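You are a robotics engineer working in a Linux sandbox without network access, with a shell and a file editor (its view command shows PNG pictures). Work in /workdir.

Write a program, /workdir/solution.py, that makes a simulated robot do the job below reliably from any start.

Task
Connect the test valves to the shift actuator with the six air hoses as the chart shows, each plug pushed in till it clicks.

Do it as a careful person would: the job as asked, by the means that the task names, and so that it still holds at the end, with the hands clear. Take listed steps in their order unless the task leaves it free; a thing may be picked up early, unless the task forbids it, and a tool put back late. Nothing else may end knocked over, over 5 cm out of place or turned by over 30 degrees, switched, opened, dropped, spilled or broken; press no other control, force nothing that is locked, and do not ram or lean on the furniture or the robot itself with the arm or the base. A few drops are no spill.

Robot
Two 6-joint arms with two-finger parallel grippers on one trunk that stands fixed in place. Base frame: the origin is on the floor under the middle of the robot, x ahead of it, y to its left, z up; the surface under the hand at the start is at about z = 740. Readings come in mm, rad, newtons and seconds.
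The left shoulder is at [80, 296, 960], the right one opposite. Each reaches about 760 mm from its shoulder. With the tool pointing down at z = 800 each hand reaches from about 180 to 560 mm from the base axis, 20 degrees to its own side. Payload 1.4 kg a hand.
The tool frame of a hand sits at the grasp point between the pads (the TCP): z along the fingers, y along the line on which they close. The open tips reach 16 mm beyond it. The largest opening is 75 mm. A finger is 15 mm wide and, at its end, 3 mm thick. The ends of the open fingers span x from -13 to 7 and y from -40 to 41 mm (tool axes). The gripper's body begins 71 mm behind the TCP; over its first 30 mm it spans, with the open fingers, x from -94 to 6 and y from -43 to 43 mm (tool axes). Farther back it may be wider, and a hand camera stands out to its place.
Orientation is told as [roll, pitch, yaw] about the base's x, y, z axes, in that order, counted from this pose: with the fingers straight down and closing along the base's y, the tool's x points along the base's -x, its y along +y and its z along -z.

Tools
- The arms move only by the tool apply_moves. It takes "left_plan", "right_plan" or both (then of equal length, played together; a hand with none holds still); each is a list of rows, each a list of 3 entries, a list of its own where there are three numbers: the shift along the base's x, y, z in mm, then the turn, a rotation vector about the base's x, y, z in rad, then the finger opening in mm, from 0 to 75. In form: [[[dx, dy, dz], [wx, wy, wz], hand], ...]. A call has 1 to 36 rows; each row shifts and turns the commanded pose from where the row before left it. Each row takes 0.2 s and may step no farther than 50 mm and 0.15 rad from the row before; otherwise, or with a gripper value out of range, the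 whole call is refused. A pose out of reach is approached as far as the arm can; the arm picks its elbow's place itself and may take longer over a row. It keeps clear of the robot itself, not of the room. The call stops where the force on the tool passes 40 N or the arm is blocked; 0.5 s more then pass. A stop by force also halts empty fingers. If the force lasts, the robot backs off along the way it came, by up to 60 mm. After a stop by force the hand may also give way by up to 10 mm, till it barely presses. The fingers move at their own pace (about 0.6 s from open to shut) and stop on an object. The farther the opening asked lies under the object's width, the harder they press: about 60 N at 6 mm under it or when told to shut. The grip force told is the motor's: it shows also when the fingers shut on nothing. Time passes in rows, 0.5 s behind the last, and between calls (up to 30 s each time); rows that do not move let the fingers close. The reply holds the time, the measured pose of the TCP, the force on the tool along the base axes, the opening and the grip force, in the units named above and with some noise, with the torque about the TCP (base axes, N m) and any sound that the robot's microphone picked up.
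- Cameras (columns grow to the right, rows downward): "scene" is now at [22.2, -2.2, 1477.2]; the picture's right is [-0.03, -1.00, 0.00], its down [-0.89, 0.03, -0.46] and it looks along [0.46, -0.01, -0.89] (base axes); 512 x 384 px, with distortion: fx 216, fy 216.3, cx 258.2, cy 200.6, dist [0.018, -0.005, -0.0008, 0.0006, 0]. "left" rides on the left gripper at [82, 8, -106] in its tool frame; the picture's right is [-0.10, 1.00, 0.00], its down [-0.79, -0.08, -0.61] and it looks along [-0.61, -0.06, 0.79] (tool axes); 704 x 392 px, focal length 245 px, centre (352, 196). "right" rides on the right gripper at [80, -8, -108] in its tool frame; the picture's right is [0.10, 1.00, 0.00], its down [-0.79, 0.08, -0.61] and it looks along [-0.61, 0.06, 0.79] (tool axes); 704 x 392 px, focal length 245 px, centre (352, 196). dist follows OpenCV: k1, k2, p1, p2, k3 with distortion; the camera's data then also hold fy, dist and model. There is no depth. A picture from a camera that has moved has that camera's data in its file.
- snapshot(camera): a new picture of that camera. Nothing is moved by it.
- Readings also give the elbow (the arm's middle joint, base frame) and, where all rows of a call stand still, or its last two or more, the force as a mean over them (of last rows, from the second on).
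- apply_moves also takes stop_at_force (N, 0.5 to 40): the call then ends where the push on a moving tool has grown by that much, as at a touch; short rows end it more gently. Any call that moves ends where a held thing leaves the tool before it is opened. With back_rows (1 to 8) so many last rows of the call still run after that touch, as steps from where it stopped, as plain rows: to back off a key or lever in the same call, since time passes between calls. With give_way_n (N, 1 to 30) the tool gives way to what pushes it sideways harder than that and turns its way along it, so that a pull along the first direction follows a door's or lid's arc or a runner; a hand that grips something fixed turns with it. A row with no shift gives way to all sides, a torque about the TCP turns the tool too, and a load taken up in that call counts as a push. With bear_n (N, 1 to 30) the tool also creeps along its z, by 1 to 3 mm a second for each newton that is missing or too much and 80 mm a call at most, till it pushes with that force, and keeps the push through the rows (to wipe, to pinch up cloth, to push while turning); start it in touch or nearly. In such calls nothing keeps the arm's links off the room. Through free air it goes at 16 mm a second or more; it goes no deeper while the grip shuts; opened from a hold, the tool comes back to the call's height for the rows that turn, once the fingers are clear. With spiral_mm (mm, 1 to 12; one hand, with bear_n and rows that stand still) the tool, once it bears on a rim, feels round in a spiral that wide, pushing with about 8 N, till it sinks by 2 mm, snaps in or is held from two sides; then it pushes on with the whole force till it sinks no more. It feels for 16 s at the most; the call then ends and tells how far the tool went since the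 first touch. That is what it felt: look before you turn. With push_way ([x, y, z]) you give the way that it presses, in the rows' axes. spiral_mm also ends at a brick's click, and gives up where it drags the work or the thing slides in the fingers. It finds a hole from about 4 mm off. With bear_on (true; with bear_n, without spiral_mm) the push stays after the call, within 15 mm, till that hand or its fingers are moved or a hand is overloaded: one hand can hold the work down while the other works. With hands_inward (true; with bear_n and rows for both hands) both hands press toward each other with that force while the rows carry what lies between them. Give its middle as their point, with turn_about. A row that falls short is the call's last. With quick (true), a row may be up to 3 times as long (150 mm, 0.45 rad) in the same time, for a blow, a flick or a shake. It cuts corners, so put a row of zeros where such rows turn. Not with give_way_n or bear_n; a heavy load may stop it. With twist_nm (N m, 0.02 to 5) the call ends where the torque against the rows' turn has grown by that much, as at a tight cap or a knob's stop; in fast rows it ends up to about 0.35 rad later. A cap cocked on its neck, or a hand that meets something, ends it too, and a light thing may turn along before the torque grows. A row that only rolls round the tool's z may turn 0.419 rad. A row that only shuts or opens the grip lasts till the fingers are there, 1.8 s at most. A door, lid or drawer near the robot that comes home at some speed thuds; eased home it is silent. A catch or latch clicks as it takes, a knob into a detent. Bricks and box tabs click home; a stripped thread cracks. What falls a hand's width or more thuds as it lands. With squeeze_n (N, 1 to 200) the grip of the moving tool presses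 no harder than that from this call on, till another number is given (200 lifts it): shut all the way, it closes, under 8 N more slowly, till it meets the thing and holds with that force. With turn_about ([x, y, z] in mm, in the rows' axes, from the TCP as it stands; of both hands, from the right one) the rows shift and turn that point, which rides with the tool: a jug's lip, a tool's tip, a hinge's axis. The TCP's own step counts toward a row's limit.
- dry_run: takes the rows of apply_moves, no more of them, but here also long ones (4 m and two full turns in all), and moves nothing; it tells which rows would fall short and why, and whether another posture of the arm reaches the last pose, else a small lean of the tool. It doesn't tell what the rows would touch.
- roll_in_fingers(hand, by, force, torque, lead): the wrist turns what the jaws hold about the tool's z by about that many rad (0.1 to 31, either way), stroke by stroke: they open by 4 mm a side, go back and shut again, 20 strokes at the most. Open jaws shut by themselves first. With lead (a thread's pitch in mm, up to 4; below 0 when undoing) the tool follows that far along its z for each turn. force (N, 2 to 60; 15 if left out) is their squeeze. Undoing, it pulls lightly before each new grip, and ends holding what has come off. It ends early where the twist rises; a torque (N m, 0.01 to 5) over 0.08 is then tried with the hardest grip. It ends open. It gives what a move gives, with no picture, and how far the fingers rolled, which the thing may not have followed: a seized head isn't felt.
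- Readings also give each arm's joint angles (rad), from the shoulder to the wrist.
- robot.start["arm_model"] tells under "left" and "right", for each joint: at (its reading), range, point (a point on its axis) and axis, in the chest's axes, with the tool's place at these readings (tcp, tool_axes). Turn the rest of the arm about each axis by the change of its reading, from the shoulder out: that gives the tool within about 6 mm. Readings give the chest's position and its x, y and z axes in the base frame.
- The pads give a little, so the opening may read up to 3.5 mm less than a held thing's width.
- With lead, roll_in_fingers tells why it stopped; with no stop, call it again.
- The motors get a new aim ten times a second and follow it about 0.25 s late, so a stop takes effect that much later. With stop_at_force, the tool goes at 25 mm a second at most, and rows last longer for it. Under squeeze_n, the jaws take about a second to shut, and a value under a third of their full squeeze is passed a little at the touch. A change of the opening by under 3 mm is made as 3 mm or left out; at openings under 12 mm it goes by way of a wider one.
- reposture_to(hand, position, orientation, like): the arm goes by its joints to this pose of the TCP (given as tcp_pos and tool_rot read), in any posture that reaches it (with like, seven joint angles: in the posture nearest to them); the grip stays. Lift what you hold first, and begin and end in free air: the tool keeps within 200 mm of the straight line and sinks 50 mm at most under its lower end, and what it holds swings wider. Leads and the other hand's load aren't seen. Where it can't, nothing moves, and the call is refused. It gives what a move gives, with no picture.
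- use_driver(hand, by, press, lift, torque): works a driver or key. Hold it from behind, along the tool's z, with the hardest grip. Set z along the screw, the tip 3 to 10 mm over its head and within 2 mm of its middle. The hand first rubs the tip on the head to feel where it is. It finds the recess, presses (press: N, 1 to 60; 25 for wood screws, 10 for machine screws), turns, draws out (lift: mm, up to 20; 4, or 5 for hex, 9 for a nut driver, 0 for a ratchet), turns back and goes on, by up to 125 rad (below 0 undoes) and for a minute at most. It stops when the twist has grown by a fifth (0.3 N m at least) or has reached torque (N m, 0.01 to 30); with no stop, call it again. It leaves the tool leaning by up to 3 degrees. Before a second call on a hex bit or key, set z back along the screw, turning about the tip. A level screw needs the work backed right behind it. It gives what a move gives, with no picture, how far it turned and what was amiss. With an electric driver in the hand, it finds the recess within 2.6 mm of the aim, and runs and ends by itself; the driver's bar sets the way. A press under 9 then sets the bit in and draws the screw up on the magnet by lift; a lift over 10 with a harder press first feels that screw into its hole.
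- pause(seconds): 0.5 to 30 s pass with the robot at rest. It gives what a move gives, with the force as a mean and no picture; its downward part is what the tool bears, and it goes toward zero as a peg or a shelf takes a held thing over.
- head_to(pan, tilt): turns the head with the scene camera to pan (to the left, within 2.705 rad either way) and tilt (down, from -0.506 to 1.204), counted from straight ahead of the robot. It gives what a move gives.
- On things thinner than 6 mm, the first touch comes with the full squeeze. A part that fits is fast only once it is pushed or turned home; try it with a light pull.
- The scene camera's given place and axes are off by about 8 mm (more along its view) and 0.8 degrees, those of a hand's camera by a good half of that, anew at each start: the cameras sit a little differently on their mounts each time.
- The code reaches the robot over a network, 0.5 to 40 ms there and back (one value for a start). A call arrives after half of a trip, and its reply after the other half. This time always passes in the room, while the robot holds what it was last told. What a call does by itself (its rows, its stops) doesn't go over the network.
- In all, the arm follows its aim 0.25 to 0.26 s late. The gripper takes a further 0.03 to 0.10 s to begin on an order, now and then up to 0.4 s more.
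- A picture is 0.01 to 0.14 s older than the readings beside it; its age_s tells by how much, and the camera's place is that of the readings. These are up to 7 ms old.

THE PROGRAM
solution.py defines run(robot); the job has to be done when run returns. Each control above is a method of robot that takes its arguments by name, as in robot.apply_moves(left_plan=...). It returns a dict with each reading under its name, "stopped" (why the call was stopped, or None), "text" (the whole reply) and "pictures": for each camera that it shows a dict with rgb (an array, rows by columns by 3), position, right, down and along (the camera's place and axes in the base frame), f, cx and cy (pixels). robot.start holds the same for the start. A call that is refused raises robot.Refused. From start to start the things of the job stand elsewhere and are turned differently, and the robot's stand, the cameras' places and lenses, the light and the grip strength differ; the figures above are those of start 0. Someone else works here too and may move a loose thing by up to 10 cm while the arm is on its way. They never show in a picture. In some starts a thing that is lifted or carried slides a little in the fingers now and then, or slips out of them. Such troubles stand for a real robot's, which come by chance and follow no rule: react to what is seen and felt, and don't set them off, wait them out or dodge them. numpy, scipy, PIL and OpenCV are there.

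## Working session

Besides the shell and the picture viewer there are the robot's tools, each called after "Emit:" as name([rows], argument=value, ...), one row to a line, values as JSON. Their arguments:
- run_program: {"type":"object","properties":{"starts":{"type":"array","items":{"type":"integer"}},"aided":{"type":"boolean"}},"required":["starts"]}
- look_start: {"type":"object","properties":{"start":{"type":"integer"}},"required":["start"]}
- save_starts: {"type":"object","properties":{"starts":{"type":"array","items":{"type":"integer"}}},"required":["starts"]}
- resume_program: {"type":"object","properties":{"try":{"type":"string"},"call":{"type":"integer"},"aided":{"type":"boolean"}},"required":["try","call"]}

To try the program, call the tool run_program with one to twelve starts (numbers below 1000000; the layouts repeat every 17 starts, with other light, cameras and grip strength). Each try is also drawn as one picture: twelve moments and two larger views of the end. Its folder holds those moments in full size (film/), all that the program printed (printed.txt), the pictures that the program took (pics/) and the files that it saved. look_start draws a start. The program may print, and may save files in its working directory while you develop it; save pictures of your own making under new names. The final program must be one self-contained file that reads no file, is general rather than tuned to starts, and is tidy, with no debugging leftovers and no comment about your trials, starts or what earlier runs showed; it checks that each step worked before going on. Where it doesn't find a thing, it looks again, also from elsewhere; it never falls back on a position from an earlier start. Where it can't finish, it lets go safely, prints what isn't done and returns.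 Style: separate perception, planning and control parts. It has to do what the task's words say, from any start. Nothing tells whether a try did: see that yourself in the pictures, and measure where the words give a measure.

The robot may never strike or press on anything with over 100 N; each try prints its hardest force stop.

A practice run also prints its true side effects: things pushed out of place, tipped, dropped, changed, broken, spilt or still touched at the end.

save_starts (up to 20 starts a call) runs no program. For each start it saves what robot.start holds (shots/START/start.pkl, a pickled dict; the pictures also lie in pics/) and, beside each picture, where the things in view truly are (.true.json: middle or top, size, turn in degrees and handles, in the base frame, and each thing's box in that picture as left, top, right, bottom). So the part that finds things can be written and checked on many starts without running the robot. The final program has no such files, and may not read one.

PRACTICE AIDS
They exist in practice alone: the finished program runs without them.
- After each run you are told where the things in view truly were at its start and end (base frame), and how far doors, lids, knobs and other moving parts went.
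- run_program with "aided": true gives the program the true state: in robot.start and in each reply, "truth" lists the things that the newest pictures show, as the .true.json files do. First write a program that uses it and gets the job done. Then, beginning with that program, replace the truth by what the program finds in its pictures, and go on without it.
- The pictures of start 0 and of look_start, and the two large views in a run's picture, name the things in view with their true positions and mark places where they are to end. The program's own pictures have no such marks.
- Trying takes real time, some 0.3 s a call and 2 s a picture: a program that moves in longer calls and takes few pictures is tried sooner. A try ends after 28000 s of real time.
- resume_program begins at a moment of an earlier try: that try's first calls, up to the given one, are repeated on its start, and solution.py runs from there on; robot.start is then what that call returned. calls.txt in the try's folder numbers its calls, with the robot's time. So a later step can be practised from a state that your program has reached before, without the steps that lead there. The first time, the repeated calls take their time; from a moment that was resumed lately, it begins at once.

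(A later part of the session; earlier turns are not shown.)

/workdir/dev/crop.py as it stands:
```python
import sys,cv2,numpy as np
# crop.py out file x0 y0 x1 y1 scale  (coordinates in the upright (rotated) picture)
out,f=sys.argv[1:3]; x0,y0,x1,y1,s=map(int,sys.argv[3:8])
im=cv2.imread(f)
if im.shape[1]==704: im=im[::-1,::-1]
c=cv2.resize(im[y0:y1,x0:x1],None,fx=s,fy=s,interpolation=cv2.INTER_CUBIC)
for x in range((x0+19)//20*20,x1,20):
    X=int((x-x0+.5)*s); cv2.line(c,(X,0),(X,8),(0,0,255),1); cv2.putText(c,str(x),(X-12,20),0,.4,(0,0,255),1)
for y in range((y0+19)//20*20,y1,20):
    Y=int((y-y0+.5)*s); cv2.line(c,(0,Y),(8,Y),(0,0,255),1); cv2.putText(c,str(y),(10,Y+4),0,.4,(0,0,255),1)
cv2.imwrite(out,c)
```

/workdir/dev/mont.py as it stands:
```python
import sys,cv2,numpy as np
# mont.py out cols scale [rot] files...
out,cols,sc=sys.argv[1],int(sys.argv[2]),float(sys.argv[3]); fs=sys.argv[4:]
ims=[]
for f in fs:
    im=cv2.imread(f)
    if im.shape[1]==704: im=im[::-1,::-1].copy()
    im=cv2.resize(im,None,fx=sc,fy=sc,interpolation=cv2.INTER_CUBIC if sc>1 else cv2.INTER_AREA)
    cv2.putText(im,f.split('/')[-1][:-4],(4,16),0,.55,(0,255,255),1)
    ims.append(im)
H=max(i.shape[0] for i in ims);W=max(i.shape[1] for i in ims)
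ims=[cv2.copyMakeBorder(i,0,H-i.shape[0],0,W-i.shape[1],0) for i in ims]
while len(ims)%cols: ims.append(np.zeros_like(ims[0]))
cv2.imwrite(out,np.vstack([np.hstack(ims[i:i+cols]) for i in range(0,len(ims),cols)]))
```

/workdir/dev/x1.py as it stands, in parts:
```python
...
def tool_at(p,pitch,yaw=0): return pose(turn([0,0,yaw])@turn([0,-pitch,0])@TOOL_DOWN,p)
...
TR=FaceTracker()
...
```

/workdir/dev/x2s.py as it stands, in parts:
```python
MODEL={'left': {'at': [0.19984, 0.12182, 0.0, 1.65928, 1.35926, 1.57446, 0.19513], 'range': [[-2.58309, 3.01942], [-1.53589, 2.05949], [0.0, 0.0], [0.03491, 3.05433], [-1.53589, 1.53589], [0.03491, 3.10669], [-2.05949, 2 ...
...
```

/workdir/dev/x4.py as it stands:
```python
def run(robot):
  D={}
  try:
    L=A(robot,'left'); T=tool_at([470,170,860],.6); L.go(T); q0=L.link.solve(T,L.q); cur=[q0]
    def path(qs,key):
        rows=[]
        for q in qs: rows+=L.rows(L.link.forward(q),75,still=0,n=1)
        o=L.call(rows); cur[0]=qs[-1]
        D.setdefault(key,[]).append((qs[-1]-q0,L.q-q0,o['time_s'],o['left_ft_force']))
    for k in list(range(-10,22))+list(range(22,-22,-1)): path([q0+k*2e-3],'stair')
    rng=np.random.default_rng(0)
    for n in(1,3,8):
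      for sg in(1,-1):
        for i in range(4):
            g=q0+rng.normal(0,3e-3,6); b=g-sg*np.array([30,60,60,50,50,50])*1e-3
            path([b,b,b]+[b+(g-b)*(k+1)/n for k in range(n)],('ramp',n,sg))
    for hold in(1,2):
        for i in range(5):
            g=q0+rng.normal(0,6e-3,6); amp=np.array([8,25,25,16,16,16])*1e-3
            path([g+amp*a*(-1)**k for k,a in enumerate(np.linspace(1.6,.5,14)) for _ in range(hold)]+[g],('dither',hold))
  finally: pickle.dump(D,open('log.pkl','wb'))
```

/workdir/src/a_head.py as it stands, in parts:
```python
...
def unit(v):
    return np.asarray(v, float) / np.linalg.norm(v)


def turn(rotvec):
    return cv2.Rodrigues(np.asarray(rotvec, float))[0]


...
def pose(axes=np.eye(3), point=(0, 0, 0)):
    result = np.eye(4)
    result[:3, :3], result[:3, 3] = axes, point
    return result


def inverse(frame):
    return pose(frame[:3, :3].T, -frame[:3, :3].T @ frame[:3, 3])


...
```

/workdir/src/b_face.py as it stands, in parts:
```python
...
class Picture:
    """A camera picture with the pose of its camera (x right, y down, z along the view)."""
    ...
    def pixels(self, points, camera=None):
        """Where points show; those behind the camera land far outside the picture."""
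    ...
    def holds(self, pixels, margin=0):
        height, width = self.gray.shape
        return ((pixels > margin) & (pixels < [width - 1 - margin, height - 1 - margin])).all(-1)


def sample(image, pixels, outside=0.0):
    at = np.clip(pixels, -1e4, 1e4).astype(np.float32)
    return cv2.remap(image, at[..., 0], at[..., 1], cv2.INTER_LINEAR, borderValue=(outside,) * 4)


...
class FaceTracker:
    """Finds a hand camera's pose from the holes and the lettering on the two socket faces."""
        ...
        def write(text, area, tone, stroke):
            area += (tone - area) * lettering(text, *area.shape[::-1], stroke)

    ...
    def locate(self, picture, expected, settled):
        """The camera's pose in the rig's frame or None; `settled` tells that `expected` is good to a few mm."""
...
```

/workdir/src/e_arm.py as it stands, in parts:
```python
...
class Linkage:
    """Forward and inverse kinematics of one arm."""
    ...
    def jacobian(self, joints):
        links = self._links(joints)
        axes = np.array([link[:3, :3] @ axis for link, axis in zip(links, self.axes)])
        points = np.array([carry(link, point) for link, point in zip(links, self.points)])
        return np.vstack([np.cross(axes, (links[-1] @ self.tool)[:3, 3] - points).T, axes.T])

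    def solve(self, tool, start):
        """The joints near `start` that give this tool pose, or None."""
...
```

```bash
cd /workdir; python - <<'EOF'
import pickle,numpy as np
np.set_printoptions(suppress=True,linewidth=200,precision=1)
D=[pickle.load(open(f'runs/009_start{k}/log.pkl','rb'))['stair'] for k in range(3)]
for r in zip(*D): print('%5.0f'%(r[0][0][0]*1e3),*[' '.join('%5.1f'%v for v in x[1]*1e3)+'  |' for x in r[:2]])
EOF
python - <<'EOF'
s=open('/workdir/dev/x4.py').read()
s=s.replace("for k in list(range(-10,22))+list(range(22,-22,-1)): path([q0+k*2e-3],'stair')\n    ","").replace("[30,60,60,50,50,50]","[20,50,45,40,35,35]").replace("still=0,n=1","still=0,sp=49")
open('/workdir/dev/x4.py','w').write(s)
EOF
cat src/a_head.py src/b_face.py src/e_arm.py dev/x1.py dev/x4.py > solution.py
```

```text
  -20 -14.8 -19.8  -3.6  -5.3 -14.3  -9.6  | -10.8 -16.8 -13.4   0.7 -10.0 -11.4  |
  -18 -14.9 -19.4  -5.0  -9.4 -13.5 -11.5  | -11.9 -17.3 -12.0  -8.3 -12.0 -13.0  |
  -16 -13.2 -19.8  -4.5 -11.2 -11.9 -10.4  | -11.5 -17.1 -11.3  -9.1 -11.8 -12.7  |
  -14 -13.3 -19.5  -4.9 -11.1 -12.0 -10.5  | -10.4 -17.3 -12.8  -7.4 -11.7 -12.6  |
  -12 -12.2 -19.5  -4.4 -11.7 -12.5 -11.3  | -10.1 -17.2 -12.1  -8.1 -11.5 -12.4  |
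  -10 -10.6 -19.5  -4.4 -11.8 -12.7 -11.6  |  -9.8 -17.0 -11.5  -8.9 -11.3 -12.1  |
   -8  -9.7 -19.5  -3.5 -12.9 -13.4 -12.5  |  -7.7 -17.1 -11.4  -8.6 -10.2 -10.4  |
   -6  -9.8 -20.2  -2.5 -13.2 -13.4 -12.6  |  -6.3 -16.6 -10.9  -9.1  -8.6 -10.8  |
   -4  -9.1 -18.7  -4.7 -10.1 -12.5 -10.0  |  -6.1 -15.2 -11.1  -6.4  -9.8 -11.5  |
   -2  -9.3 -19.0  -3.7 -11.1 -13.4  -8.6  |  -5.7 -15.2  -9.8  -7.6  -9.5 -11.1  |
    0  -5.7 -18.9  -3.6 -10.8 -11.6  -8.8  |  -5.2 -15.6  -8.4  -6.6  -9.6  -8.7  |
    2  -6.1 -14.7  -3.8 -11.0  -9.7  -6.8  |  -4.9 -15.6  -6.2  -7.5  -9.0  -5.7  |
    4  -5.8 -14.8  -3.3 -11.4  -9.5  -6.5  |  -4.1 -15.7  -5.6  -7.5  -7.4  -3.4  |
    6  -1.7 -14.2   4.8 -11.2  -4.5  -1.4  |  -0.4 -11.6  -1.2  -2.4  -4.4  -0.9  |
    8   1.6  -9.7   3.6  -9.5  -1.8   2.4  |  -0.3  -9.9  -2.3   1.6  -3.4   1.8  |
   10   1.3  -9.3   4.5 -10.1  -3.3   2.2  |   2.0  -8.5  -3.1   3.3  -2.5   1.7  |
   12   2.3  -9.1   9.9  -8.1  -2.6   2.1  |   1.8  -8.6   6.5  -0.8  -2.3   0.9  |
   14   4.1  -7.5  12.1  -4.6   0.0   5.9  |   7.4  -5.3   7.4  -0.1   3.0   4.0  |
   16   7.9   1.1  12.9   5.3   3.8   7.0  |   7.0  -3.3   7.2   2.3   3.0   3.7  |
   18  10.0   0.5  13.3   5.6   4.0  10.4  |  11.7  -0.2   7.7   8.0   8.2   9.4  |
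   20  12.0   0.1  14.6   5.4   6.1  13.9  |  11.9  -0.4   9.7  10.7   9.1  12.1  |
   22  11.8   2.0  20.7   5.5   7.7  15.4  |  12.3   1.1  12.8  12.5   8.8  11.2  |
   24  17.6   3.5  22.3   4.0  12.8  16.4  |  17.5   5.4  10.0  17.0  14.1  16.7  |
   26  17.9   4.4  21.6   9.3  13.4  17.7  |  16.7   5.8  14.3  17.7  14.1  17.2  |
   28  18.5   8.1  21.7  13.2  13.4  21.3  |  18.6   5.9  16.9  17.2  14.3  17.4  |
   30  22.9   8.2  25.0  13.3  17.7  20.7  |  20.0  12.5  21.6  19.4  16.1  21.2  |
   32  25.9  16.1  25.4  21.6  21.9  23.9  |  23.4  12.8  26.7  18.2  18.7  24.9  |
   34  28.0  16.2  26.1  21.5  23.9  25.8  |  24.5  13.3  28.2  20.6  18.9  25.0  |
   36  27.9  15.9  28.5  22.4  23.4  27.2  |  26.4  13.0  29.3  20.8  21.8  28.6  |
   38  29.0  16.4  35.7  22.4  23.5  29.5  |  32.2  15.7  30.9  28.6  28.7  29.9  |
   40  35.0  22.6  36.7  25.0  32.5  34.1  |  34.7  16.2  33.2  29.8  30.9  29.4  |
   42  34.6  22.5  36.9  25.7  32.0  33.8  |  37.3  20.7  35.2  36.3  33.2  39.2  |
   44  36.1  23.3  42.0  27.9  33.3  34.9  |  37.0  24.3  34.2  38.9  32.4  39.9  |
   42  37.6  25.4  41.9  30.9  34.5  40.7  |  36.9  23.9  34.8  38.6  32.3  39.8  |
   40  36.4  25.1  42.7  32.1  33.3  39.9  |  36.9  23.9  34.8  38.6  32.3  39.8  |
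   38  36.1  25.4  42.6  31.7  33.1  39.6  |  36.3  24.2  34.9  38.1  32.0  39.2  |
   36  34.9  25.5  42.6  31.5  32.6  38.5  |  36.3  24.0  34.8  38.5  32.0  39.2  |
   34  33.2  25.9  41.5  32.2  32.7  38.7  |  35.9  24.4  33.6  39.8  33.7  39.0  |
   32  31.6  25.2  41.7  32.7  32.5  38.3  |  33.0  24.0  34.3  38.9  31.9  39.0  |
   30  31.6  25.2  41.3  32.6  31.5  36.4  |  32.4  23.8  34.0  39.2  31.6  38.5  |
   28  31.1  25.0  40.0  31.9  31.5  34.7  |  32.0  23.9  33.1  40.0  32.0  35.5  |
   26  30.7  24.3  40.4  30.1  32.0  32.2  |  31.6  23.6  32.6  40.8  31.8  35.1  |
   24  29.7  25.8  36.8  31.5  30.6  29.5  |  31.1  22.5  34.2  37.2  29.9  29.8  |
   22  29.0  23.6  36.7  28.9  31.9  29.8  |  30.3  23.9  32.2  38.1  31.0  28.3  |
   20  28.3  24.3  35.6  29.2  31.5  30.8  |  30.2  24.2  31.7  38.2  30.9  28.2  |
   18  22.6  24.6  34.4  29.3  23.5  23.9  |  23.0  22.5  32.2  30.7  27.3  28.1  |
   16  22.9  24.2  33.2  26.4  23.0  23.4  |  23.1  23.3  24.4  29.9  27.3  22.5  |
   14  20.6  23.5  30.0  26.6  18.8  20.7  |  15.7  21.7  26.9  24.7  15.2  13.5  |
   12  19.4  24.7  27.8  22.2  18.8  20.4  |  16.4  22.2  23.3  23.1  17.0  14.9  |
   10  18.2  24.2  24.9  20.3  18.9  20.1  |  15.8  22.4  21.7  24.4  16.8  14.5  |
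    8  14.3  23.6  23.0  18.7  13.8  14.3  |  11.3  21.7  18.6  21.8  13.8  13.7  |
    6  13.7  23.5  21.7  17.8  13.2  13.4  |  11.4  23.1   8.3  23.3  14.5   9.9  |
    4  11.0  23.0  18.0  16.6  12.9  12.6  |   8.9  22.3   9.2  22.2  10.9  10.1  |
    2  10.1  23.6  15.7  17.9  12.4   8.3  |   7.8  21.1   9.4  13.8   5.3   6.6  |
    0   8.7  23.3  13.6  13.5  10.7   9.3  |   8.1  20.4  10.4  11.9   6.5   7.3  |
   -2   5.6  24.1  12.3  11.6   9.9   9.6  |   7.6  20.3   9.1  13.1   6.3   6.9  |
   -4   4.7  20.8  13.4   8.7   7.6   4.6  |   4.7  20.7   2.4  13.9   5.4   6.8  |
   -6   0.6  18.5  13.2   7.0   1.4   0.3  |   2.4  19.0   3.7   4.7   5.9   1.4  |
   -8  -2.1  18.8   2.9   6.6  -1.1  -2.2  |   1.6  19.0   3.6   2.0   4.1   0.2  |
  -10  -1.8  16.0   0.8   3.6   0.8  -4.3  |  -2.1  14.4   1.8   1.5  -1.1  -4.2  |
  -12  -6.9  11.8   2.0  -6.7  -4.7  -6.8  |  -4.3  13.8   2.4   0.9  -3.3  -7.8  |
  -14  -7.8  11.7  -0.2  -5.8  -5.4  -7.0  |  -6.4  13.0   0.2   1.5  -3.8  -8.4  |
  -16  -8.9  10.3  -5.4  -8.0  -6.5  -7.9  | -10.3  11.6  -6.7   0.9  -8.7 -13.2  |
  -18 -10.5   7.7  -5.6  -7.0  -9.0  -9.6  | -10.4   8.4  -8.4   3.0  -7.8 -12.2  |
  -20 -12.8   4.5  -5.5  -8.1  -8.9 -10.6  | -14.0   7.2 -12.5   0.1 -10.1 -14.2  |
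  -22 -14.4   3.8  -6.5  -8.2 -11.8 -15.6  | -17.5   7.4 -16.5   2.3 -15.9 -19.0  |
  -24 -17.2   4.2 -13.7  -8.6 -14.4 -17.6  | -18.0   4.0 -16.4  -6.0 -15.8 -18.3  |
  -26 -20.1   2.3 -11.6 -11.8 -17.5 -16.5  | -19.6   2.5 -20.5  -6.0 -16.7 -19.8  |
  -28 -21.1  -1.8 -16.2 -15.1 -19.0 -21.2  | -24.2  -0.0 -21.7  -7.6 -24.6 -23.8  |
  -30 -20.7  -2.4 -15.3 -21.5 -18.0 -20.5  | -23.8  -0.8 -20.1 -10.3 -23.9 -23.8  |
  -32 -24.9  -6.9 -19.8 -22.2 -23.1 -25.7  | -23.4  -5.6 -21.1 -15.3 -24.1 -23.1  |
  -34 -28.4  -7.3 -20.5 -23.7 -24.5 -29.0  | -24.1  -6.1 -23.3 -14.5 -23.7 -22.5  |
  -36 -28.9  -8.0 -20.3 -25.5 -25.3 -29.8  | -29.7 -16.0 -24.4 -23.6 -31.7 -27.6  |
  -38 -34.3 -10.0 -20.8 -25.4 -34.2 -30.5  | -31.5 -16.0 -24.9 -23.7 -34.0 -30.8  |
  -40 -35.0 -16.1 -22.1 -30.2 -36.4 -31.9  | -32.2 -16.1 -25.0 -25.5 -33.8 -31.7  |
  -42 -35.4 -15.3 -24.9 -30.9 -34.6 -31.2  | -31.8 -16.7 -27.7 -23.8 -31.9 -30.2  |
```

Emit:
run_program(starts=[0,1], aided=true)

```text
start 0: the program crashed; ended at 81 s after 31 calls; force stops 0; side effects: none; picture: runs/010_start0/film.png
truly, at the start (base frame, mm): blue air hose middle [344.0, 191.0, 743.0]; blue hose plug middle [475.0, 220.0, 748.0], turned -95.0 degrees; blue hose plug middle [468.0, 140.0, 748.0], turned -95.0 degrees; green air hose middle [303.0, -62.0, 744.0]; green hose plug middle [430.0, -28.0, 748.0], turned -95.0 degrees; green hose plug middle [429.0, -108.0, 748.0], turned -92.0 degrees; red air hose middle [388.0, 360.0, 743.0]; red hose plug middle [506.0, 423.0, 748.0], turned -79.0 degrees; red hose plug middle [521.0, 344.0, 748.0], turned -79.0 degrees; yellow air hose middle [332.0, -168.0, 743.0]; yellow hose plug middle [464.0, -149.0, 748.0], turned -99.0 degrees;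 yellow hose plug middle [451.0, -228.0, 748.0], turned -99.0 degrees; white air hose middle [327.0, 12.0, 744.0]; white hose plug middle [435.0, 89.0, 748.0], turned -71.0 degrees; white hose plug middle [460.0, 12.0, 748.0], turned -77.0 degrees; orange air hose middle [251.0, -400.0, 743.0]
truly, at the end (base frame, mm): blue air hose middle [344.0, 191.0, 743.0]; blue hose plug middle [475.0, 220.0, 748.0], turned -95.0 degrees; blue hose plug middle [468.0, 140.0, 748.0], turned -95.0 degrees; green air hose middle [303.0, -62.0, 744.0]; green hose plug middle [430.0, -28.0, 748.0], turned -95.0 degrees; green hose plug middle [429.0, -108.0, 748.0], turned -92.0 degrees; red air hose middle [388.0, 360.0, 743.0]; red hose plug middle [506.0, 423.0, 748.0], turned -79.0 degrees; red hose plug middle [521.0, 344.0, 748.0], turned -79.0 degrees; yellow air hose middle [332.0, -168.0, 743.0]; yellow hose plug middle [464.0, -149.0, 748.0], turned -99.0 degrees; yellow hose plug middle [451.0, -228.0, 748.0], turned -99.0 degrees; white air hose middle [327.0, 12.0, 744.0]; white hose plug middle [435.0, 89.0, 748.0], turned -71.0 degrees; white hose plug middle [460.0, 12.0, 748.0], turned -77.0 degrees; orange air hose middle [251.0, -400.0, 743.0]
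left err [ -8.1 -19.2  -3.7  13.1 -11.2  -6.9] lag [  8.1  19.2   3.7 -13.1  11.2   6.9] mm [0.7 1.8 7.6] F [0.3, 0.53, 1.51] None 75.0
Traceback (most recent call last):
  File "solution.py", line 423, in run
    path([g+amp*a*(-1)**k for k,a in enumerate(np.linspace(1.6,.5,14)) for _ in range(hold)]+[g],('dither',hold))
    ~~~~^^^^^^^^^^^^^^^^^^^^^^^^^^^^^^^^^^^^^^^^^^^^^^^^^^^^^^^^^^^^^^^^^^^^^^^^^^^^^^^^^^^^^^^^^^^^^^^^^^^^^^^^^
  File "solution.py", line 412, in path
    o=L.call(rows); cur[0]=qs[-1]
  File "solution.py", line 370, in call
    o=s.robot.apply_moves(**{s.h+'_plan':rows},**k); s.take(o); LOG.append(('go',s.h,s.cmd,s.q,o)); return o
Refused: the rows must be a list of 1 to 36 entries

start 1: the program crashed; ended at 82 s after 31 calls; force stops 0; side effects: none; picture: runs/010_start1/film.png
truly, at the start (base frame, mm): blue air hose middle [319.0, 184.0, 743.0]; blue hose plug middle [449.0, 216.0, 748.0], turned -94.0 degrees; blue hose plug middle [444.0, 136.0, 748.0], turned -94.0 degrees; green air hose middle [347.0, 23.0, 743.0]; green hose plug middle [477.0, 54.0, 748.0], turned -94.0 degrees; green hose plug middle [471.0, -26.0, 748.0], turned -94.0 degrees; red air hose middle [434.0, 317.0, 743.0]; red hose plug middle [517.0, 421.0, 748.0], turned -56.0 degrees; red hose plug middle [562.0, 355.0, 748.0], turned -56.0 degrees; yellow air hose middle [268.0, -106.0, 743.0]; yellow hose plug middle [400.0, -82.0, 748.0], turned -97.0 degrees; yellow hose plug middle [390.0, -162.0, 748.0], turned -97.0 degrees; white air hose middle [251.0, 148.0, 744.0]; white hose plug middle [381.0, 177.0, 748.0], turned -95.0 degrees; white hose plug middle [374.0, 98.0, 748.0], turned -95.0 degrees; orange air hose middle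 [256.0, -369.0, 743.0]
truly, at the end (base frame, mm): blue air hose middle [319.0, 184.0, 743.0]; blue hose plug middle [449.0, 216.0, 748.0], turned -94.0 degrees; blue hose plug middle [444.0, 136.0, 748.0], turned -94.0 degrees; green air hose middle [347.0, 23.0, 743.0]; green hose plug middle [477.0, 54.0, 748.0], turned -94.0 degrees; green hose plug middle [471.0, -26.0, 748.0], turned -94.0 degrees; red air hose middle [434.0, 317.0, 743.0]; red hose plug middle [517.0, 421.0, 748.0], turned -56.0 degrees; red hose plug middle [562.0, 355.0, 748.0], turned -56.0 degrees; yellow air hose middle [268.0, -106.0, 743.0]; yellow hose plug middle [400.0, -82.0, 748.0], turned -97.0 degrees; yellow hose plug middle [390.0, -162.0, 748.0], turned -97.0 degrees; white air hose middle [251.0, 148.0, 744.0]; white hose plug middle [381.0, 177.0, 748.0], turned -95.0 degrees; white hose plug middle [374.0, 98.0, 748.0], turned -95.0 degrees; orange air hose middle [256.0, -369.0, 743.0]
left err [ -4.9 -16.5 -11.1  22.5  -9.6  -3.3] lag [  4.9  16.5  11.1 -22.5   9.6   3.3] mm [0.5 0.5 8. ] F [0.14, 0.37, 1.35] None 75.0
Traceback (most recent call last):
  File "solution.py", line 423, in run
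    path([g+amp*a*(-1)**k for k,a in enumerate(np.linspace(1.6,.5,14)) for _ in range(hold)]+[g],('dither',hold))
    ~~~~^^^^^^^^^^^^^^^^^^^^^^^^^^^^^^^^^^^^^^^^^^^^^^^^^^^^^^^^^^^^^^^^^^^^^^^^^^^^^^^^^^^^^^^^^^^^^^^^^^^^^^^^^
  File "solution.py", line 412, in path
    o=L.call(rows); cur[0]=qs[-1]
  File "solution.py", line 370, in call
    o=s.robot.apply_moves(**{s.h+'_plan':rows},**k); s.take(o); LOG.append(('go',s.h,s.cmd,s.q,o)); return o
Refused: the rows must be a list of 1 to 36 entries
```

```bash
cd /workdir; cat > dev/t6.py <<'EOF'
import pickle,numpy as np,sys
np.set_printoptions(suppress=True,linewidth=200,precision=1)
D=[pickle.load(open(f,'rb')) for f in sys.argv[1:]]
for k in D[0]:
    print(k)
    for r in zip(*[d[k] for d in D]): print(*[' '.join('%5.1f'%v for v in (x[0]-x[1])*1e3)+'  |' for x in r])
EOF
python dev/t6.py runs/010_start?/log.pkl
```

```text
('ramp', 1, 1)
  8.0  17.7  15.2  14.9  13.2   9.2  |   4.8  20.7  14.5  13.3   8.3  10.0  |
  7.4  21.0   7.9  21.7  10.5  12.1  |   7.7  26.4  15.3  11.2  11.3  14.4  |
  6.2  21.4  14.4  12.1  13.2   9.3  |   6.5  22.6  10.4  14.5   8.5  11.1  |
  7.8  23.1   3.8  23.9  13.2  11.1  |   4.5  26.8  -2.2  21.2   7.1   9.8  |
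('ramp', 1, -1)
 -4.5 -25.7 -13.8 -16.4 -11.1 -10.9  |  -7.3 -26.7 -12.3 -22.0 -10.0 -10.8  |
 -2.6 -23.8 -18.5 -15.7  -8.5  -9.6  |  -9.8 -24.5 -11.9 -18.0 -14.0  -9.1  |
 -2.7 -25.9 -12.2 -18.7 -10.6 -10.5  |  -7.8 -23.8  -9.3 -21.5 -14.0  -9.4  |
 -5.9 -27.7 -17.5 -15.9 -12.6 -12.1  |  -4.8 -22.7 -18.6 -10.9  -8.5  -7.7  |
('ramp', 3, 1)
  7.0  22.3   5.2  24.4  12.4  14.9  |   4.8  20.2  13.0  11.0  11.1  10.1  |
  6.3  22.4   8.9  17.9  14.3  11.8  |   8.0  17.7  17.3  11.2  18.7  15.8  |
  8.4  22.3   3.4  23.7  12.5   8.9  |   7.7  20.6  12.9  12.0   6.7   9.9  |
  7.8  20.1   7.4  19.2  12.8  10.8  |   7.1  16.1  16.4  10.0  12.7  11.0  |
('ramp', 3, -1)
 -4.5 -24.6 -10.5 -19.4 -11.0  -9.6  |  -7.5 -24.0 -14.7 -18.9 -13.7 -12.7  |
 -5.3 -25.3 -15.3 -12.9  -9.7  -9.5  |  -7.6 -25.5 -13.7 -17.7 -13.6  -9.5  |
 -5.1 -24.0 -18.9 -10.0 -10.7  -7.4  |  -4.8 -22.9 -15.6 -17.9 -12.0  -5.2  |
 -4.2 -25.3 -17.1 -12.1  -6.6  -7.7  |  -4.3 -25.6 -14.3 -14.0 -14.6  -6.9  |
('ramp', 8, 1)
  7.3  20.6  14.3  11.8  16.6  11.0  |  10.6  19.2  12.6  14.2  14.0  11.1  |
  7.9  19.8   7.3  18.9   9.8  11.5  |  10.4  20.3  11.0  18.4  15.3  12.6  |
  8.8  21.3   8.6  18.9  14.7  13.3  |   8.9  24.2   8.1  15.9  15.8  11.6  |
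  9.1  20.0  11.6  17.7  14.5  14.1  |  11.5  22.3  13.7   9.7  16.8  13.7  |
('ramp', 8, -1)
 -3.1 -24.8 -18.8  -8.7  -9.2  -7.2  |  -4.5 -26.0 -12.6 -17.6  -8.2  -8.3  |
 -7.1 -24.2 -19.0 -11.5 -11.6  -6.9  |  -7.1 -24.5 -16.7 -15.6  -7.9  -5.6  |
 -5.3 -25.3 -15.2 -14.0  -8.1  -5.9  |  -2.7 -24.4 -16.4 -13.5  -7.8  -5.4  |
 -4.5 -26.6 -13.6 -15.3 -10.3 -11.7  |  -4.6 -26.9 -12.4 -18.9  -9.4  -8.8  |
('dither', 1)
  1.7   1.6  -5.4   6.4   4.6   3.9  |  -1.0   1.1   5.1  -4.7   1.0   3.9  |
  1.2   1.6  -1.4  -0.0   4.4   4.9  |  -1.8  -0.6  -1.3  -3.9  -0.9   1.3  |
 -0.2   2.6 -13.1   9.1   0.9   0.7  |   1.7   3.8  -0.0  -5.2   1.2   3.9  |
 -1.8  -0.3  -4.1   3.2   1.2   3.5  |  -1.5  -2.5   0.4  -4.3   1.3   3.6  |
  1.6   1.6  -4.3   1.5   3.4   4.4  |  -1.8   2.1  -2.8  -3.0   2.3   2.8  |
```

```bash
cd /workdir; cat > dev/t7.py <<'EOF'
exec(open('src/a_head.py').read()); exec(open('src/b_face.py').read()); exec(open('src/e_arm.py').read()); exec(open('dev/x1.py').read()); exec(open('dev/x2s.py').read())
link=Linkage(MODEL['left'],pose(point=(0,0,960))); q0=link.solve(tool_at([470,170,860],.6),np.array([.2,.5,1.5,.5,1.57,.2])); J=link.jacobian(q0); print(q0); print(J*np.array([1,1,1,100,100,100])[:,None])
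for s in(0,1):
    D=pickle.load(open(f'runs/010_start{s}/log.pkl','rb'))
    for sg in(1,-1):
        E=np.array([x[1]-x[0] for k in D if k[0]=='ramp' and k[2]==sg for x in D[k]]); E-=E.mean(0)
        print((E@J.T).std(0)*[1,1,1,1e3,1e3,1e3])
st,log=pickle.load(open('runs/008_start0/log.pkl','rb'))
for l in log:
    if l[0]=='go': print((np.array(l[4]['left_joint angles'])[Linkage.JOINTS]-l[3])*1e3)
EOF
python dev/t7.py
```

```text
[0.4 0.4 1.9 0.3 1.8 0.3]
[[-130.   -93.8 -324.9 -210.6   47.2   -0. ]
 [-410.    34.6  119.9   77.7  159.1  -44. ]
 [  -0.  -409.7 -314.8  -93.9   16.8   -0. ]
 [   0.    34.6   34.6   34.6   79.   -56.5]
 [   0.    93.8   93.8   93.8  -29.1   -0. ]
 [-100.     0.    -0.     0.    54.    82.5]]
[0.4 0.5 0.6 1.6 1.7 1.9]
[0.6 0.5 0.7 1.3 2.  2.4]
[0.9 0.7 1.  2.4 2.7 2.5]
[0.5 0.7 0.6 1.8 2.3 2.1]
[ 0.7  2.  -1.1 -0.8  1.3 -0.4]
[-0.6  0.7 -1.2 -0.5  0.5 -0.1]
[-0.8  1.7 -0.4 -2.   0.9  0. ]
[ 0.   1.8  1.2 -1.4 -0.2  0.5]
[-0.3  1.2  0.5 -2.6 -1.9 -1.9]
[ 0.5  1.1  0.4 -2.2  0.3  0.8]
[-1.1  2.  -2.8  0.5  0.1  0.1]
[-0.3  0.8 -0.2 -0.5 -0.3  0.7]
[ 0.1  1.2 -0.9 -1.6  0.4  0.9]
[ 0.6  0.4  0.4  0.4  0.9 -0.5]
[-0.2  1.4 -2.2  1.8 -0.2 -0.8]
[-0.2  1.4 -0.  -0.3 -0.9 -0.9]
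[-0.9  0.6  1.  -0.5 -0.1  0.1]
[-1.3  0.5  0.7 -3.1 -2.3 -1.9]
[ 0.4  0.8 -0.9  0.3  1.7 -0.7]
[-1.1  0.3  0.2 -2.9  0.5 -2. ]
[ 0.2  1.   0.9 -0.9  0.1 -0.4]
[ 0.3  0.8 -1.9  0.7  0.4  0.3]
[ 0.1  0.7 -1.1  0.2 -0.4  0.4]
[-1.3  0.4 -0.4 -1.3  1.7 -0.8]
```

```bash
cd /workdir; python dev/crop.py v/c.png runs/005_start0/pics/033_left.png 455 170 704 290 6; python dev/crop.py v/c2.png runs/005_start0/pics/048_right.png 220 170 440 392 5
```

```text
(no output)
```

View /workdir/v/c.png

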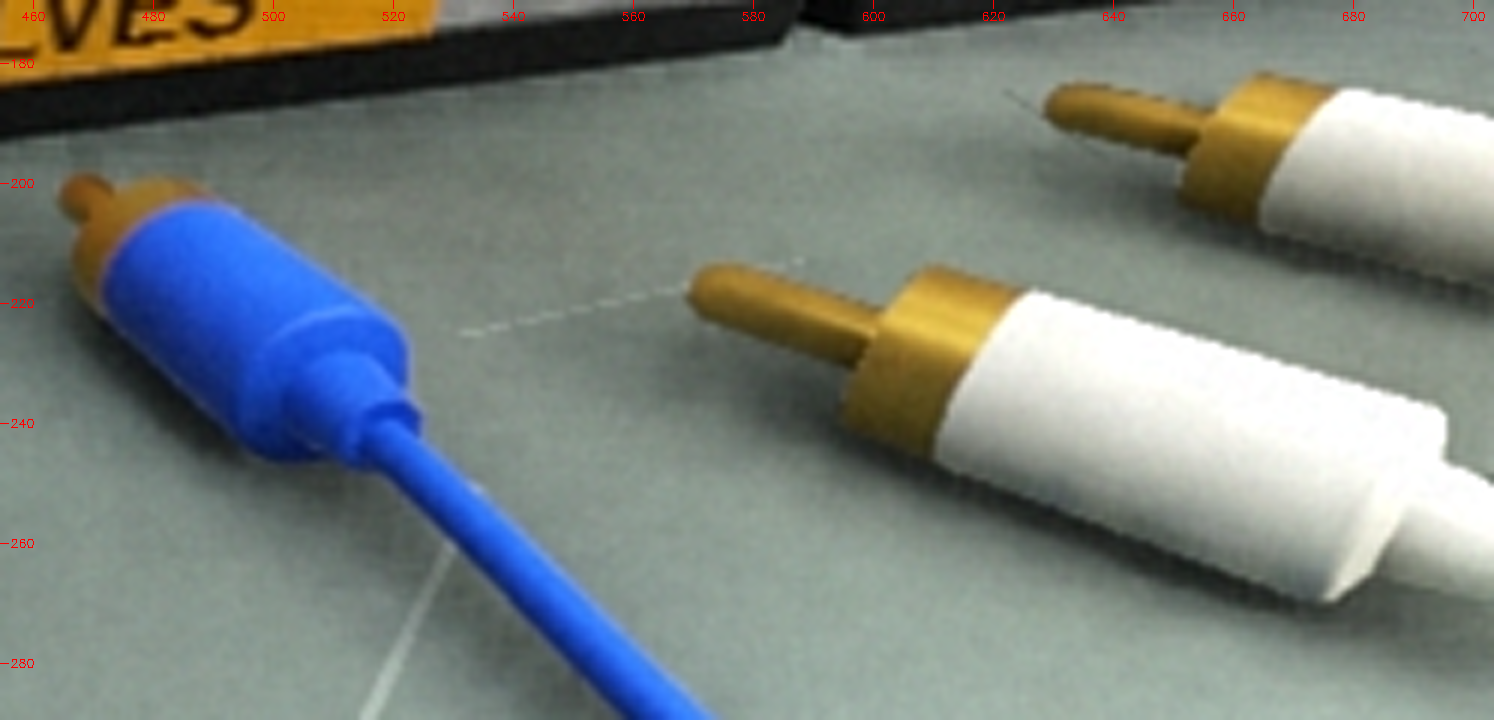

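View /workdir/v/c2.png

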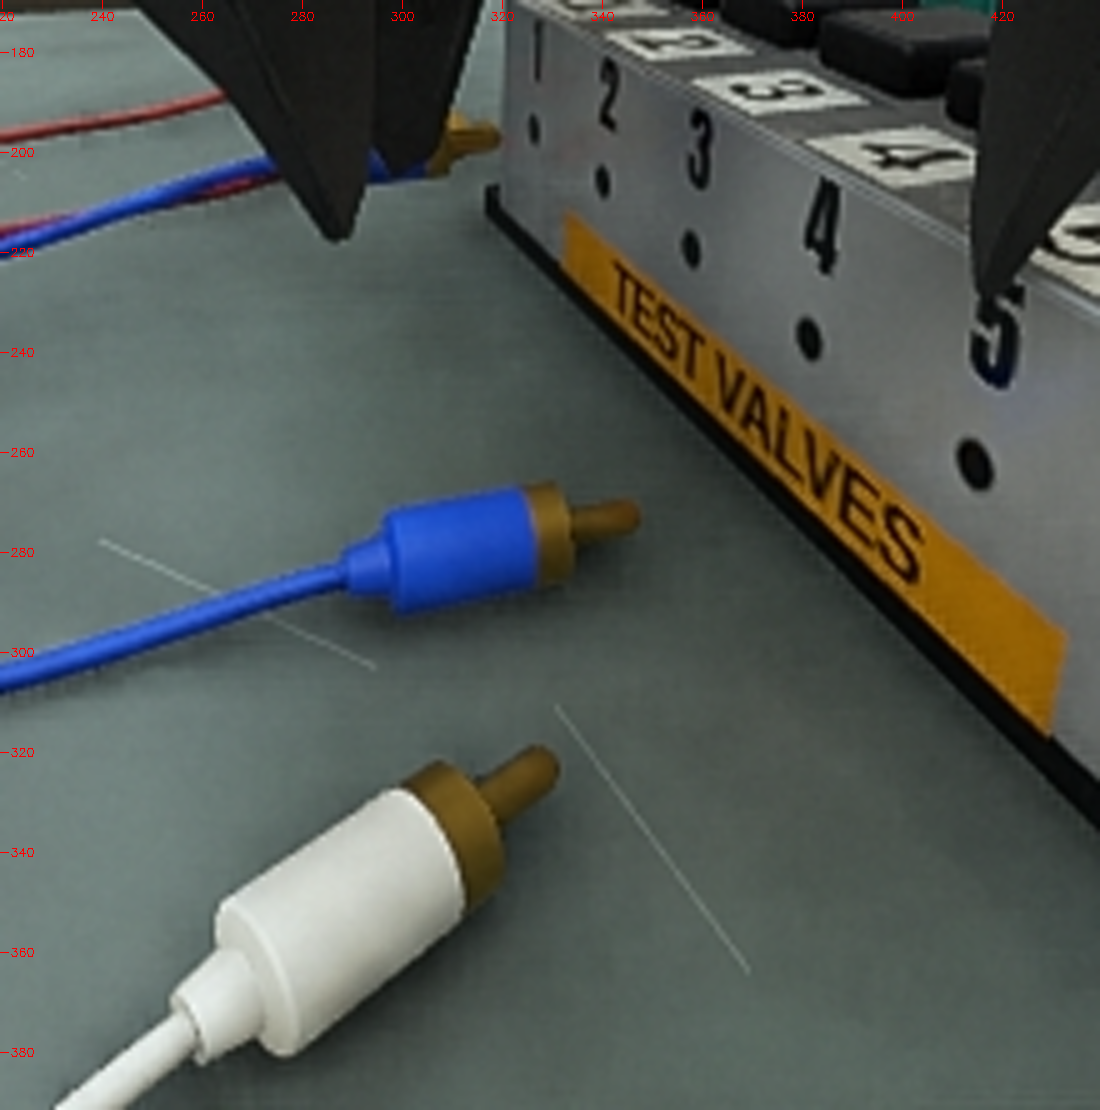

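```bash
cd /workdir; ls runs/004_start0/pics | grep png | tr '\n' ' '; cat dev/util.py; python - <<'EOF'
import pickle
V=pickle.load(open('/workdir/dev/views.pkl','rb')); print(len(V),type(V[0])); v=V[0]; print({k:(type(x)) for k,x in v.items()} if isinstance(v,dict) else [type(x) for x in v])
EOF
python dev/mont.py v/m.png 3 0.75 $(for k in 0 1 2 3 4 5 6 7 8 9 10 11; do ls runs/004_start$k/pics/*_left.png | sed -n 3p; done)
```

```text
000_left.png 000_right.png 000_scene.png 002_scene.png 004_left.png 005_right.png 007_left.png 008_right.png 011_left.png 012_right.png 014_left.png 015_right.png 018_right.png import numpy as np, cv2, pickle, json
from scipy.spatial.transform import Rotation as Rot
def ray(p,uv):
    uv=np.atleast_2d(np.array(uv,float))
    K=np.array([[p['f'],0,p['cx']],[0,p.get('fy',p['f']),p['cy']],[0,0,1]])
    n=cv2.undistortPoints(uv.reshape(-1,1,2),K,np.array(p.get('dist',np.zeros(5)),float)).reshape(-1,2)
    return n[:,:1]*np.array(p['right'])+n[:,1:]*np.array(p['down'])+np.array(p['along'])
def onz(p,uv,z):
    d=ray(p,uv); o=np.array(p['position'])
    return o+d*((z-o[2])/d[:,2])[:,None]
96 <class 'dict'>
{'i': <class 'int'>, 'k': <class 'int'>, 'h': <class 'str'>, 'p': <class 'dict'>, 'R': <class 'numpy.ndarray'>, 't': <class 'numpy.ndarray'>, 'm': <class 'list'>, 'e': <class 'numpy.float64'>, 'last': <class 'dict'>, 'truth': <class 'list'>, 'model': <class 'dict'>}
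```

View /workdir/v/m.png

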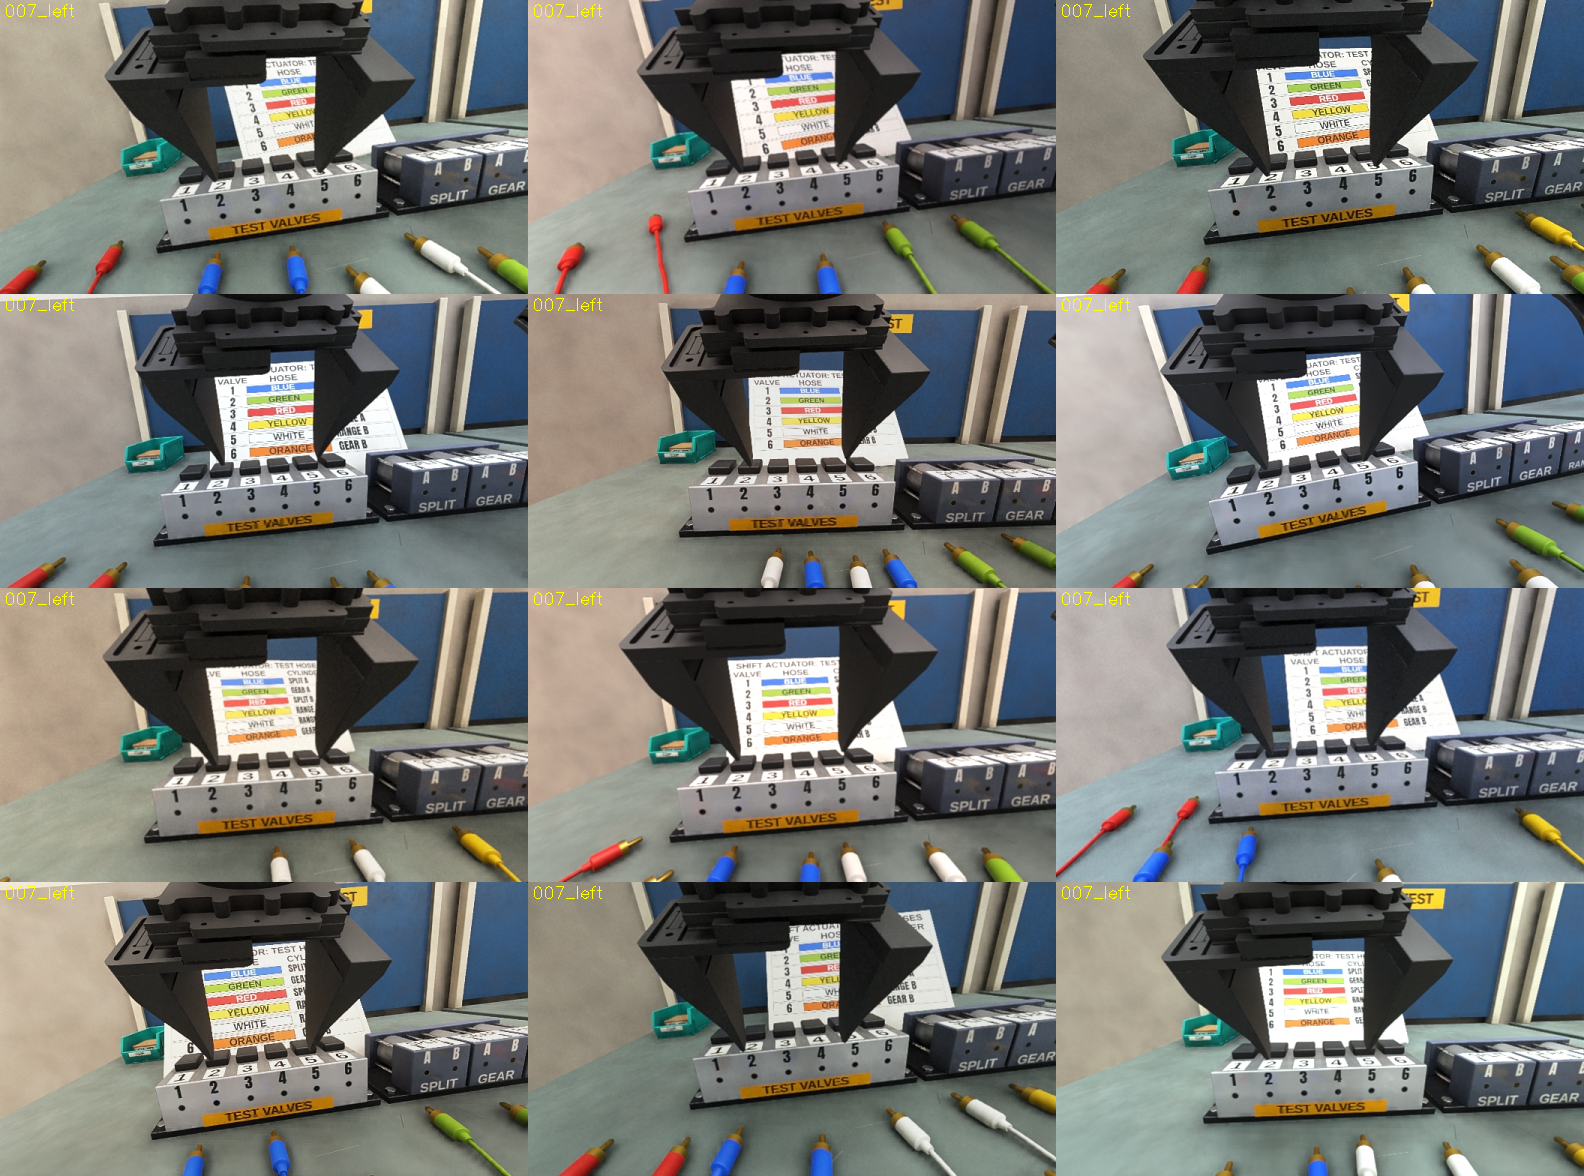

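```bash
cd /workdir; cat > src/c_plug.py <<'EOF'


# A plug's frame lies in the middle of its coloured body, with x toward the tip.
NOTHING, BRASS, PAINT = range(3)
PLUG_TIP, PLUG_RADIUS = 30.0, 8.0
PLUG_PARTS = np.array([(18, 29, 2.5, BRASS), (12, 18, 8, BRASS), (-12, 12, 8, PAINT),
                       (-20, -12, 4.4, PAINT), (-45, -20, 2, PAINT)])


def plug_stuff(eye, points):
    """What of a plug is seen from `eye` toward the points, all in the plug's frame."""
    rays = (points - eye)[:, None]
    back, front, radius, stuff = PLUG_PARTS.T
    square = (rays[..., 1:] ** 2).sum(-1)
    nearest = -(rays[..., 1:] @ eye[1:]) / square
    depth = nearest ** 2 - (eye[1:] @ eye[1:] - radius ** 2) / square
    half = np.sqrt(np.maximum(depth, 0))
    ends = (np.array([back, front])[:, None] - eye[0]) / (rays[..., 0] + 1e-9)
    enter, leave = np.maximum(nearest - half, ends.min(0)), np.minimum(nearest + half, ends.max(0))
    enter[enter >= leave] = np.inf
    return np.where(np.isfinite(enter.min(1)), stuff[enter.argmin(1)], NOTHING).astype(int)


def plug_outline(eye):
    """Points on the edges that show from `eye`, their outward directions, and the stuff inside and outside."""
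    toward, away = np.arctan2(eye[1], eye[2]), max(np.hypot(eye[1], eye[2]), 9.0)
    x, radius, angle, lengthwise = [], [], [], []
    for places, r in ((np.arange(20, 28, 2), 2.5), (np.arange(-10, 18, 2), 8), ((-14, -16, -18), 4.4)):
        for side in (-1, 1):
            x += list(places)
            radius += [r] * len(places)
            angle += [side * np.arccos(r / away)] * len(places)
            lengthwise += [True] * len(places)
    ring = np.linspace(-np.pi, np.pi, 28, endpoint=False)
    for place, r in ((18, 7.8), (12, 8), (-12, 7.7)):
        x, radius, angle = x + [place] * 28, radius + [r] * 28, angle + list(ring)
        lengthwise += [False] * 28
    sine, cosine = np.sin(np.array(angle) + toward), np.cos(np.array(angle) + toward)
    points = np.stack([x, radius * sine, radius * cosine], 1)
    tangents = np.where(np.array(lengthwise)[:, None], [1, 0, 0], np.stack([0 * sine, cosine, -sine], 1))
    normals = np.cross(tangents, points - eye)
    normals /= np.linalg.norm(normals, axis=1, keepdims=True)
    close, inner, outer, beyond = (plug_stuff(eye, points + k * normals) for k in (-0.4, -1.5, 0.4, 1.5))
    keep = (close != outer) & (close == inner) & (outer == beyond)
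    normals[inner < outer] *= -1
    return points[keep], normals[keep], np.maximum(inner, outer)[keep], np.minimum(inner, outer)[keep]
EOF
cat > dev/base.py <<'EOF'
import pickle,json,time,glob,sys,os
for _f in sorted(glob.glob('/workdir/src/*.py')): exec(open(_f).read())
np.set_printoptions(suppress=True,linewidth=200,precision=1)
RIG0=pose(point=(515,0,740))
def load(f):
    j=json.load(open(f[:-4]+'.json')); j['rgb']=cv2.imread(f)[...,::-1]; return Picture(j)
def draw(pic,px,col=(255,0,255),r=30,s=6,c=None,im=None):
    c=np.round(px.mean(0) if c is None else c).astype(int)
    if im is None: im=cv2.resize(cv2.getRectSubPix(pic.rgb[...,::-1].copy(),(2*r+1,2*r+1),(float(c[0]),float(c[1]))),None,fx=s,fy=s,interpolation=cv2.INTER_CUBIC)
    for p in px: cv2.circle(im,tuple(int(v) for v in np.round((p-c+r+.5)*s-.5)),1,col,-1)
    return im
def tile(ims,cols,out,flip=True):
    ims=[i[::-1,::-1] if flip else i for i in ims]
    while len(ims)%cols: ims.append(ims[0]*0)
    cv2.imwrite(out,np.vstack([np.hstack(ims[i:i+cols]) for i in range(0,len(ims),cols)]))
EOF
cat > dev/t8.py <<'EOF'
exec(open('/workdir/dev/base.py').read())
V=pickle.load(open('dev/views.pkl','rb')); TR=FaceTracker(); out=[]
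for v in V:
    p=Picture(v['p']); f=TR.locate(p,inverse(RIG0)@p.camera,False)
    out.append((v['i'],v['k'],v['h'],v['p'],f.camera,[t for t in v['truth'] if t['name'].endswith('plug')]))
pickle.dump(out,open('dev/views2.pkl','wb')); print(out[0][5][0])
EOF
python dev/t8.py
```

```text
{'name': 'blue hose plug', 'centre': [475.0, 220.0, 748.0], 'size': [16.0, 16.0, 42.0], 'yaw': -95.0, 'tilt': 90, 'foot_top_z': [740.0, 756.0]}
```

```bash
cd /workdir; cat > dev/t9.py <<'EOF'
exec(open('/workdir/dev/base.py').read())
V=pickle.load(open('dev/views2.pkl','rb')); S={}; ims=[]
def true_plug(t): return pose(turn([0,0,np.radians(t['yaw']+90)]),np.array(t['centre'])-[515,0,740])@pose(point=(-9,0,0))
for i,k,h,pd,cam,T in V:
    p=Picture(pd); rgb=p.rgb.astype(np.float32)
    g=np.stack(np.meshgrid(np.arange(-250,-20,5.),np.arange(-350,350,5.),[0.]),-1).reshape(-1,3); px=p.pixels(g,cam); ok=p.holds(px); c=sample(rgb,px[ok][None])[0]; c=c[c.min(1)>70]; tab=np.median(c,0)
    S.setdefault('table',[]).append(np.r_[tab,tab])
    for t in T:
        P=true_plug(t); lc=inverse(P)@cam; pts,n,a,b=plug_outline(lc[:3,3]); px=p.pixels(pts,lc)
        if not p.holds(px).all(): continue
        u=unit(lc[:3,3]*[0,1,1])*8
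        for name,x in((t['name'].split()[0],0),('brass',15)):
            c=sample(rgb,p.pixels([[u+[x,0,0]]],lc))[0,0]
            if c.max()>60: S.setdefault(name,[]).append(np.r_[c,tab])
        if len(ims)<40 and np.random.rand()<.2: ims.append(draw(p,px,r=26,s=3))
tile(ims,10,'v/m.png')
for k,v in S.items():
    v=np.array(v); c=v[:,:3]; hsv=cv2.cvtColor((c[None]/255).astype(np.float32),cv2.COLOR_RGB2HSV)[0]; hsv[:,0]=(hsv[:,0]+60)%360-60
    print(k,len(v),'rgb',np.median(c,0),'H',np.percentile(hsv[:,0],[2,10,50,90,98]),'S',np.percentile(hsv[:,1]*100,[2,10,50,90,98]),'V',np.percentile(hsv[:,2]*255,[2,10,50,90,98]),'V/t',np.percentile(c.max(1)/v[:,4]*100,[2,10,50,90,98]))
EOF
python dev/t9.py
```

```text
table 96 rgb [121.9 131.2 124.3] H [ 61.5  67.4 128.2 186.4 192.5] S [ 4.9  6.1  9.5 11.6 13.6] V [105.  115.3 131.2 168.1 182.4] V/t [100.  100.  100.  101.2 102.9]
blue 74 rgb [ 52.1 117.2 241. ] H [209.8 217.6 220.3 222.5 223. ] S [62.7 68.  78.9 83.  83.8] V [204.2 217.3 241.  255.  255. ] V/t [126.4 145.  164.7 183.6 189.5]
brass 362 rgb [156.7 122.9  57.2] H [34.5 36.8 41.1 47.  59.4] S [18.9 51.1 63.6 71.3 79.2] V [ 75.4 106.8 156.7 245.7 255. ] V/t [ 59.3  78.1 108.7 153.5 180.1]
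green 81 rgb [160.1 198.1  63.4] H [68.6 71.5 76.8 80.7 81.6] S [50.6 57.1 69.9 74.6 77.4] V [128.2 163.2 198.1 249.6 255. ] V/t [102.5 116.2 140.8 154.9 171.3]
red 47 rgb [237.5  62.2  54.6] H [  0.4   1.1   2.7   4.6 245.3] S [ 3.2 60.4 76.3 80.2 81.7] V [162.3 181.4 237.5 254.6 255. ] V/t [110.2 135.8 156.1 205.1 215.2]
yellow 79 rgb [241.8 209.1  36.9] H [47.  48.3 50.6 57.2 60.2] S [57.9 71.9 84.7 89.5 91.1] V [197.8 212.7 241.8 255.  255. ] V/t [124.2 144.6 166.6 192.5 201.1]
white 82 rgb [251.8 247.7 239.8] H [-41.5  19.   60.  203.1 258.7] S [ 0.   0.1  2.7  6.8 10.1] V [194.7 214.6 251.8 255.  255. ] V/t [134.  149.1 166.4 195.3 205.1]
```

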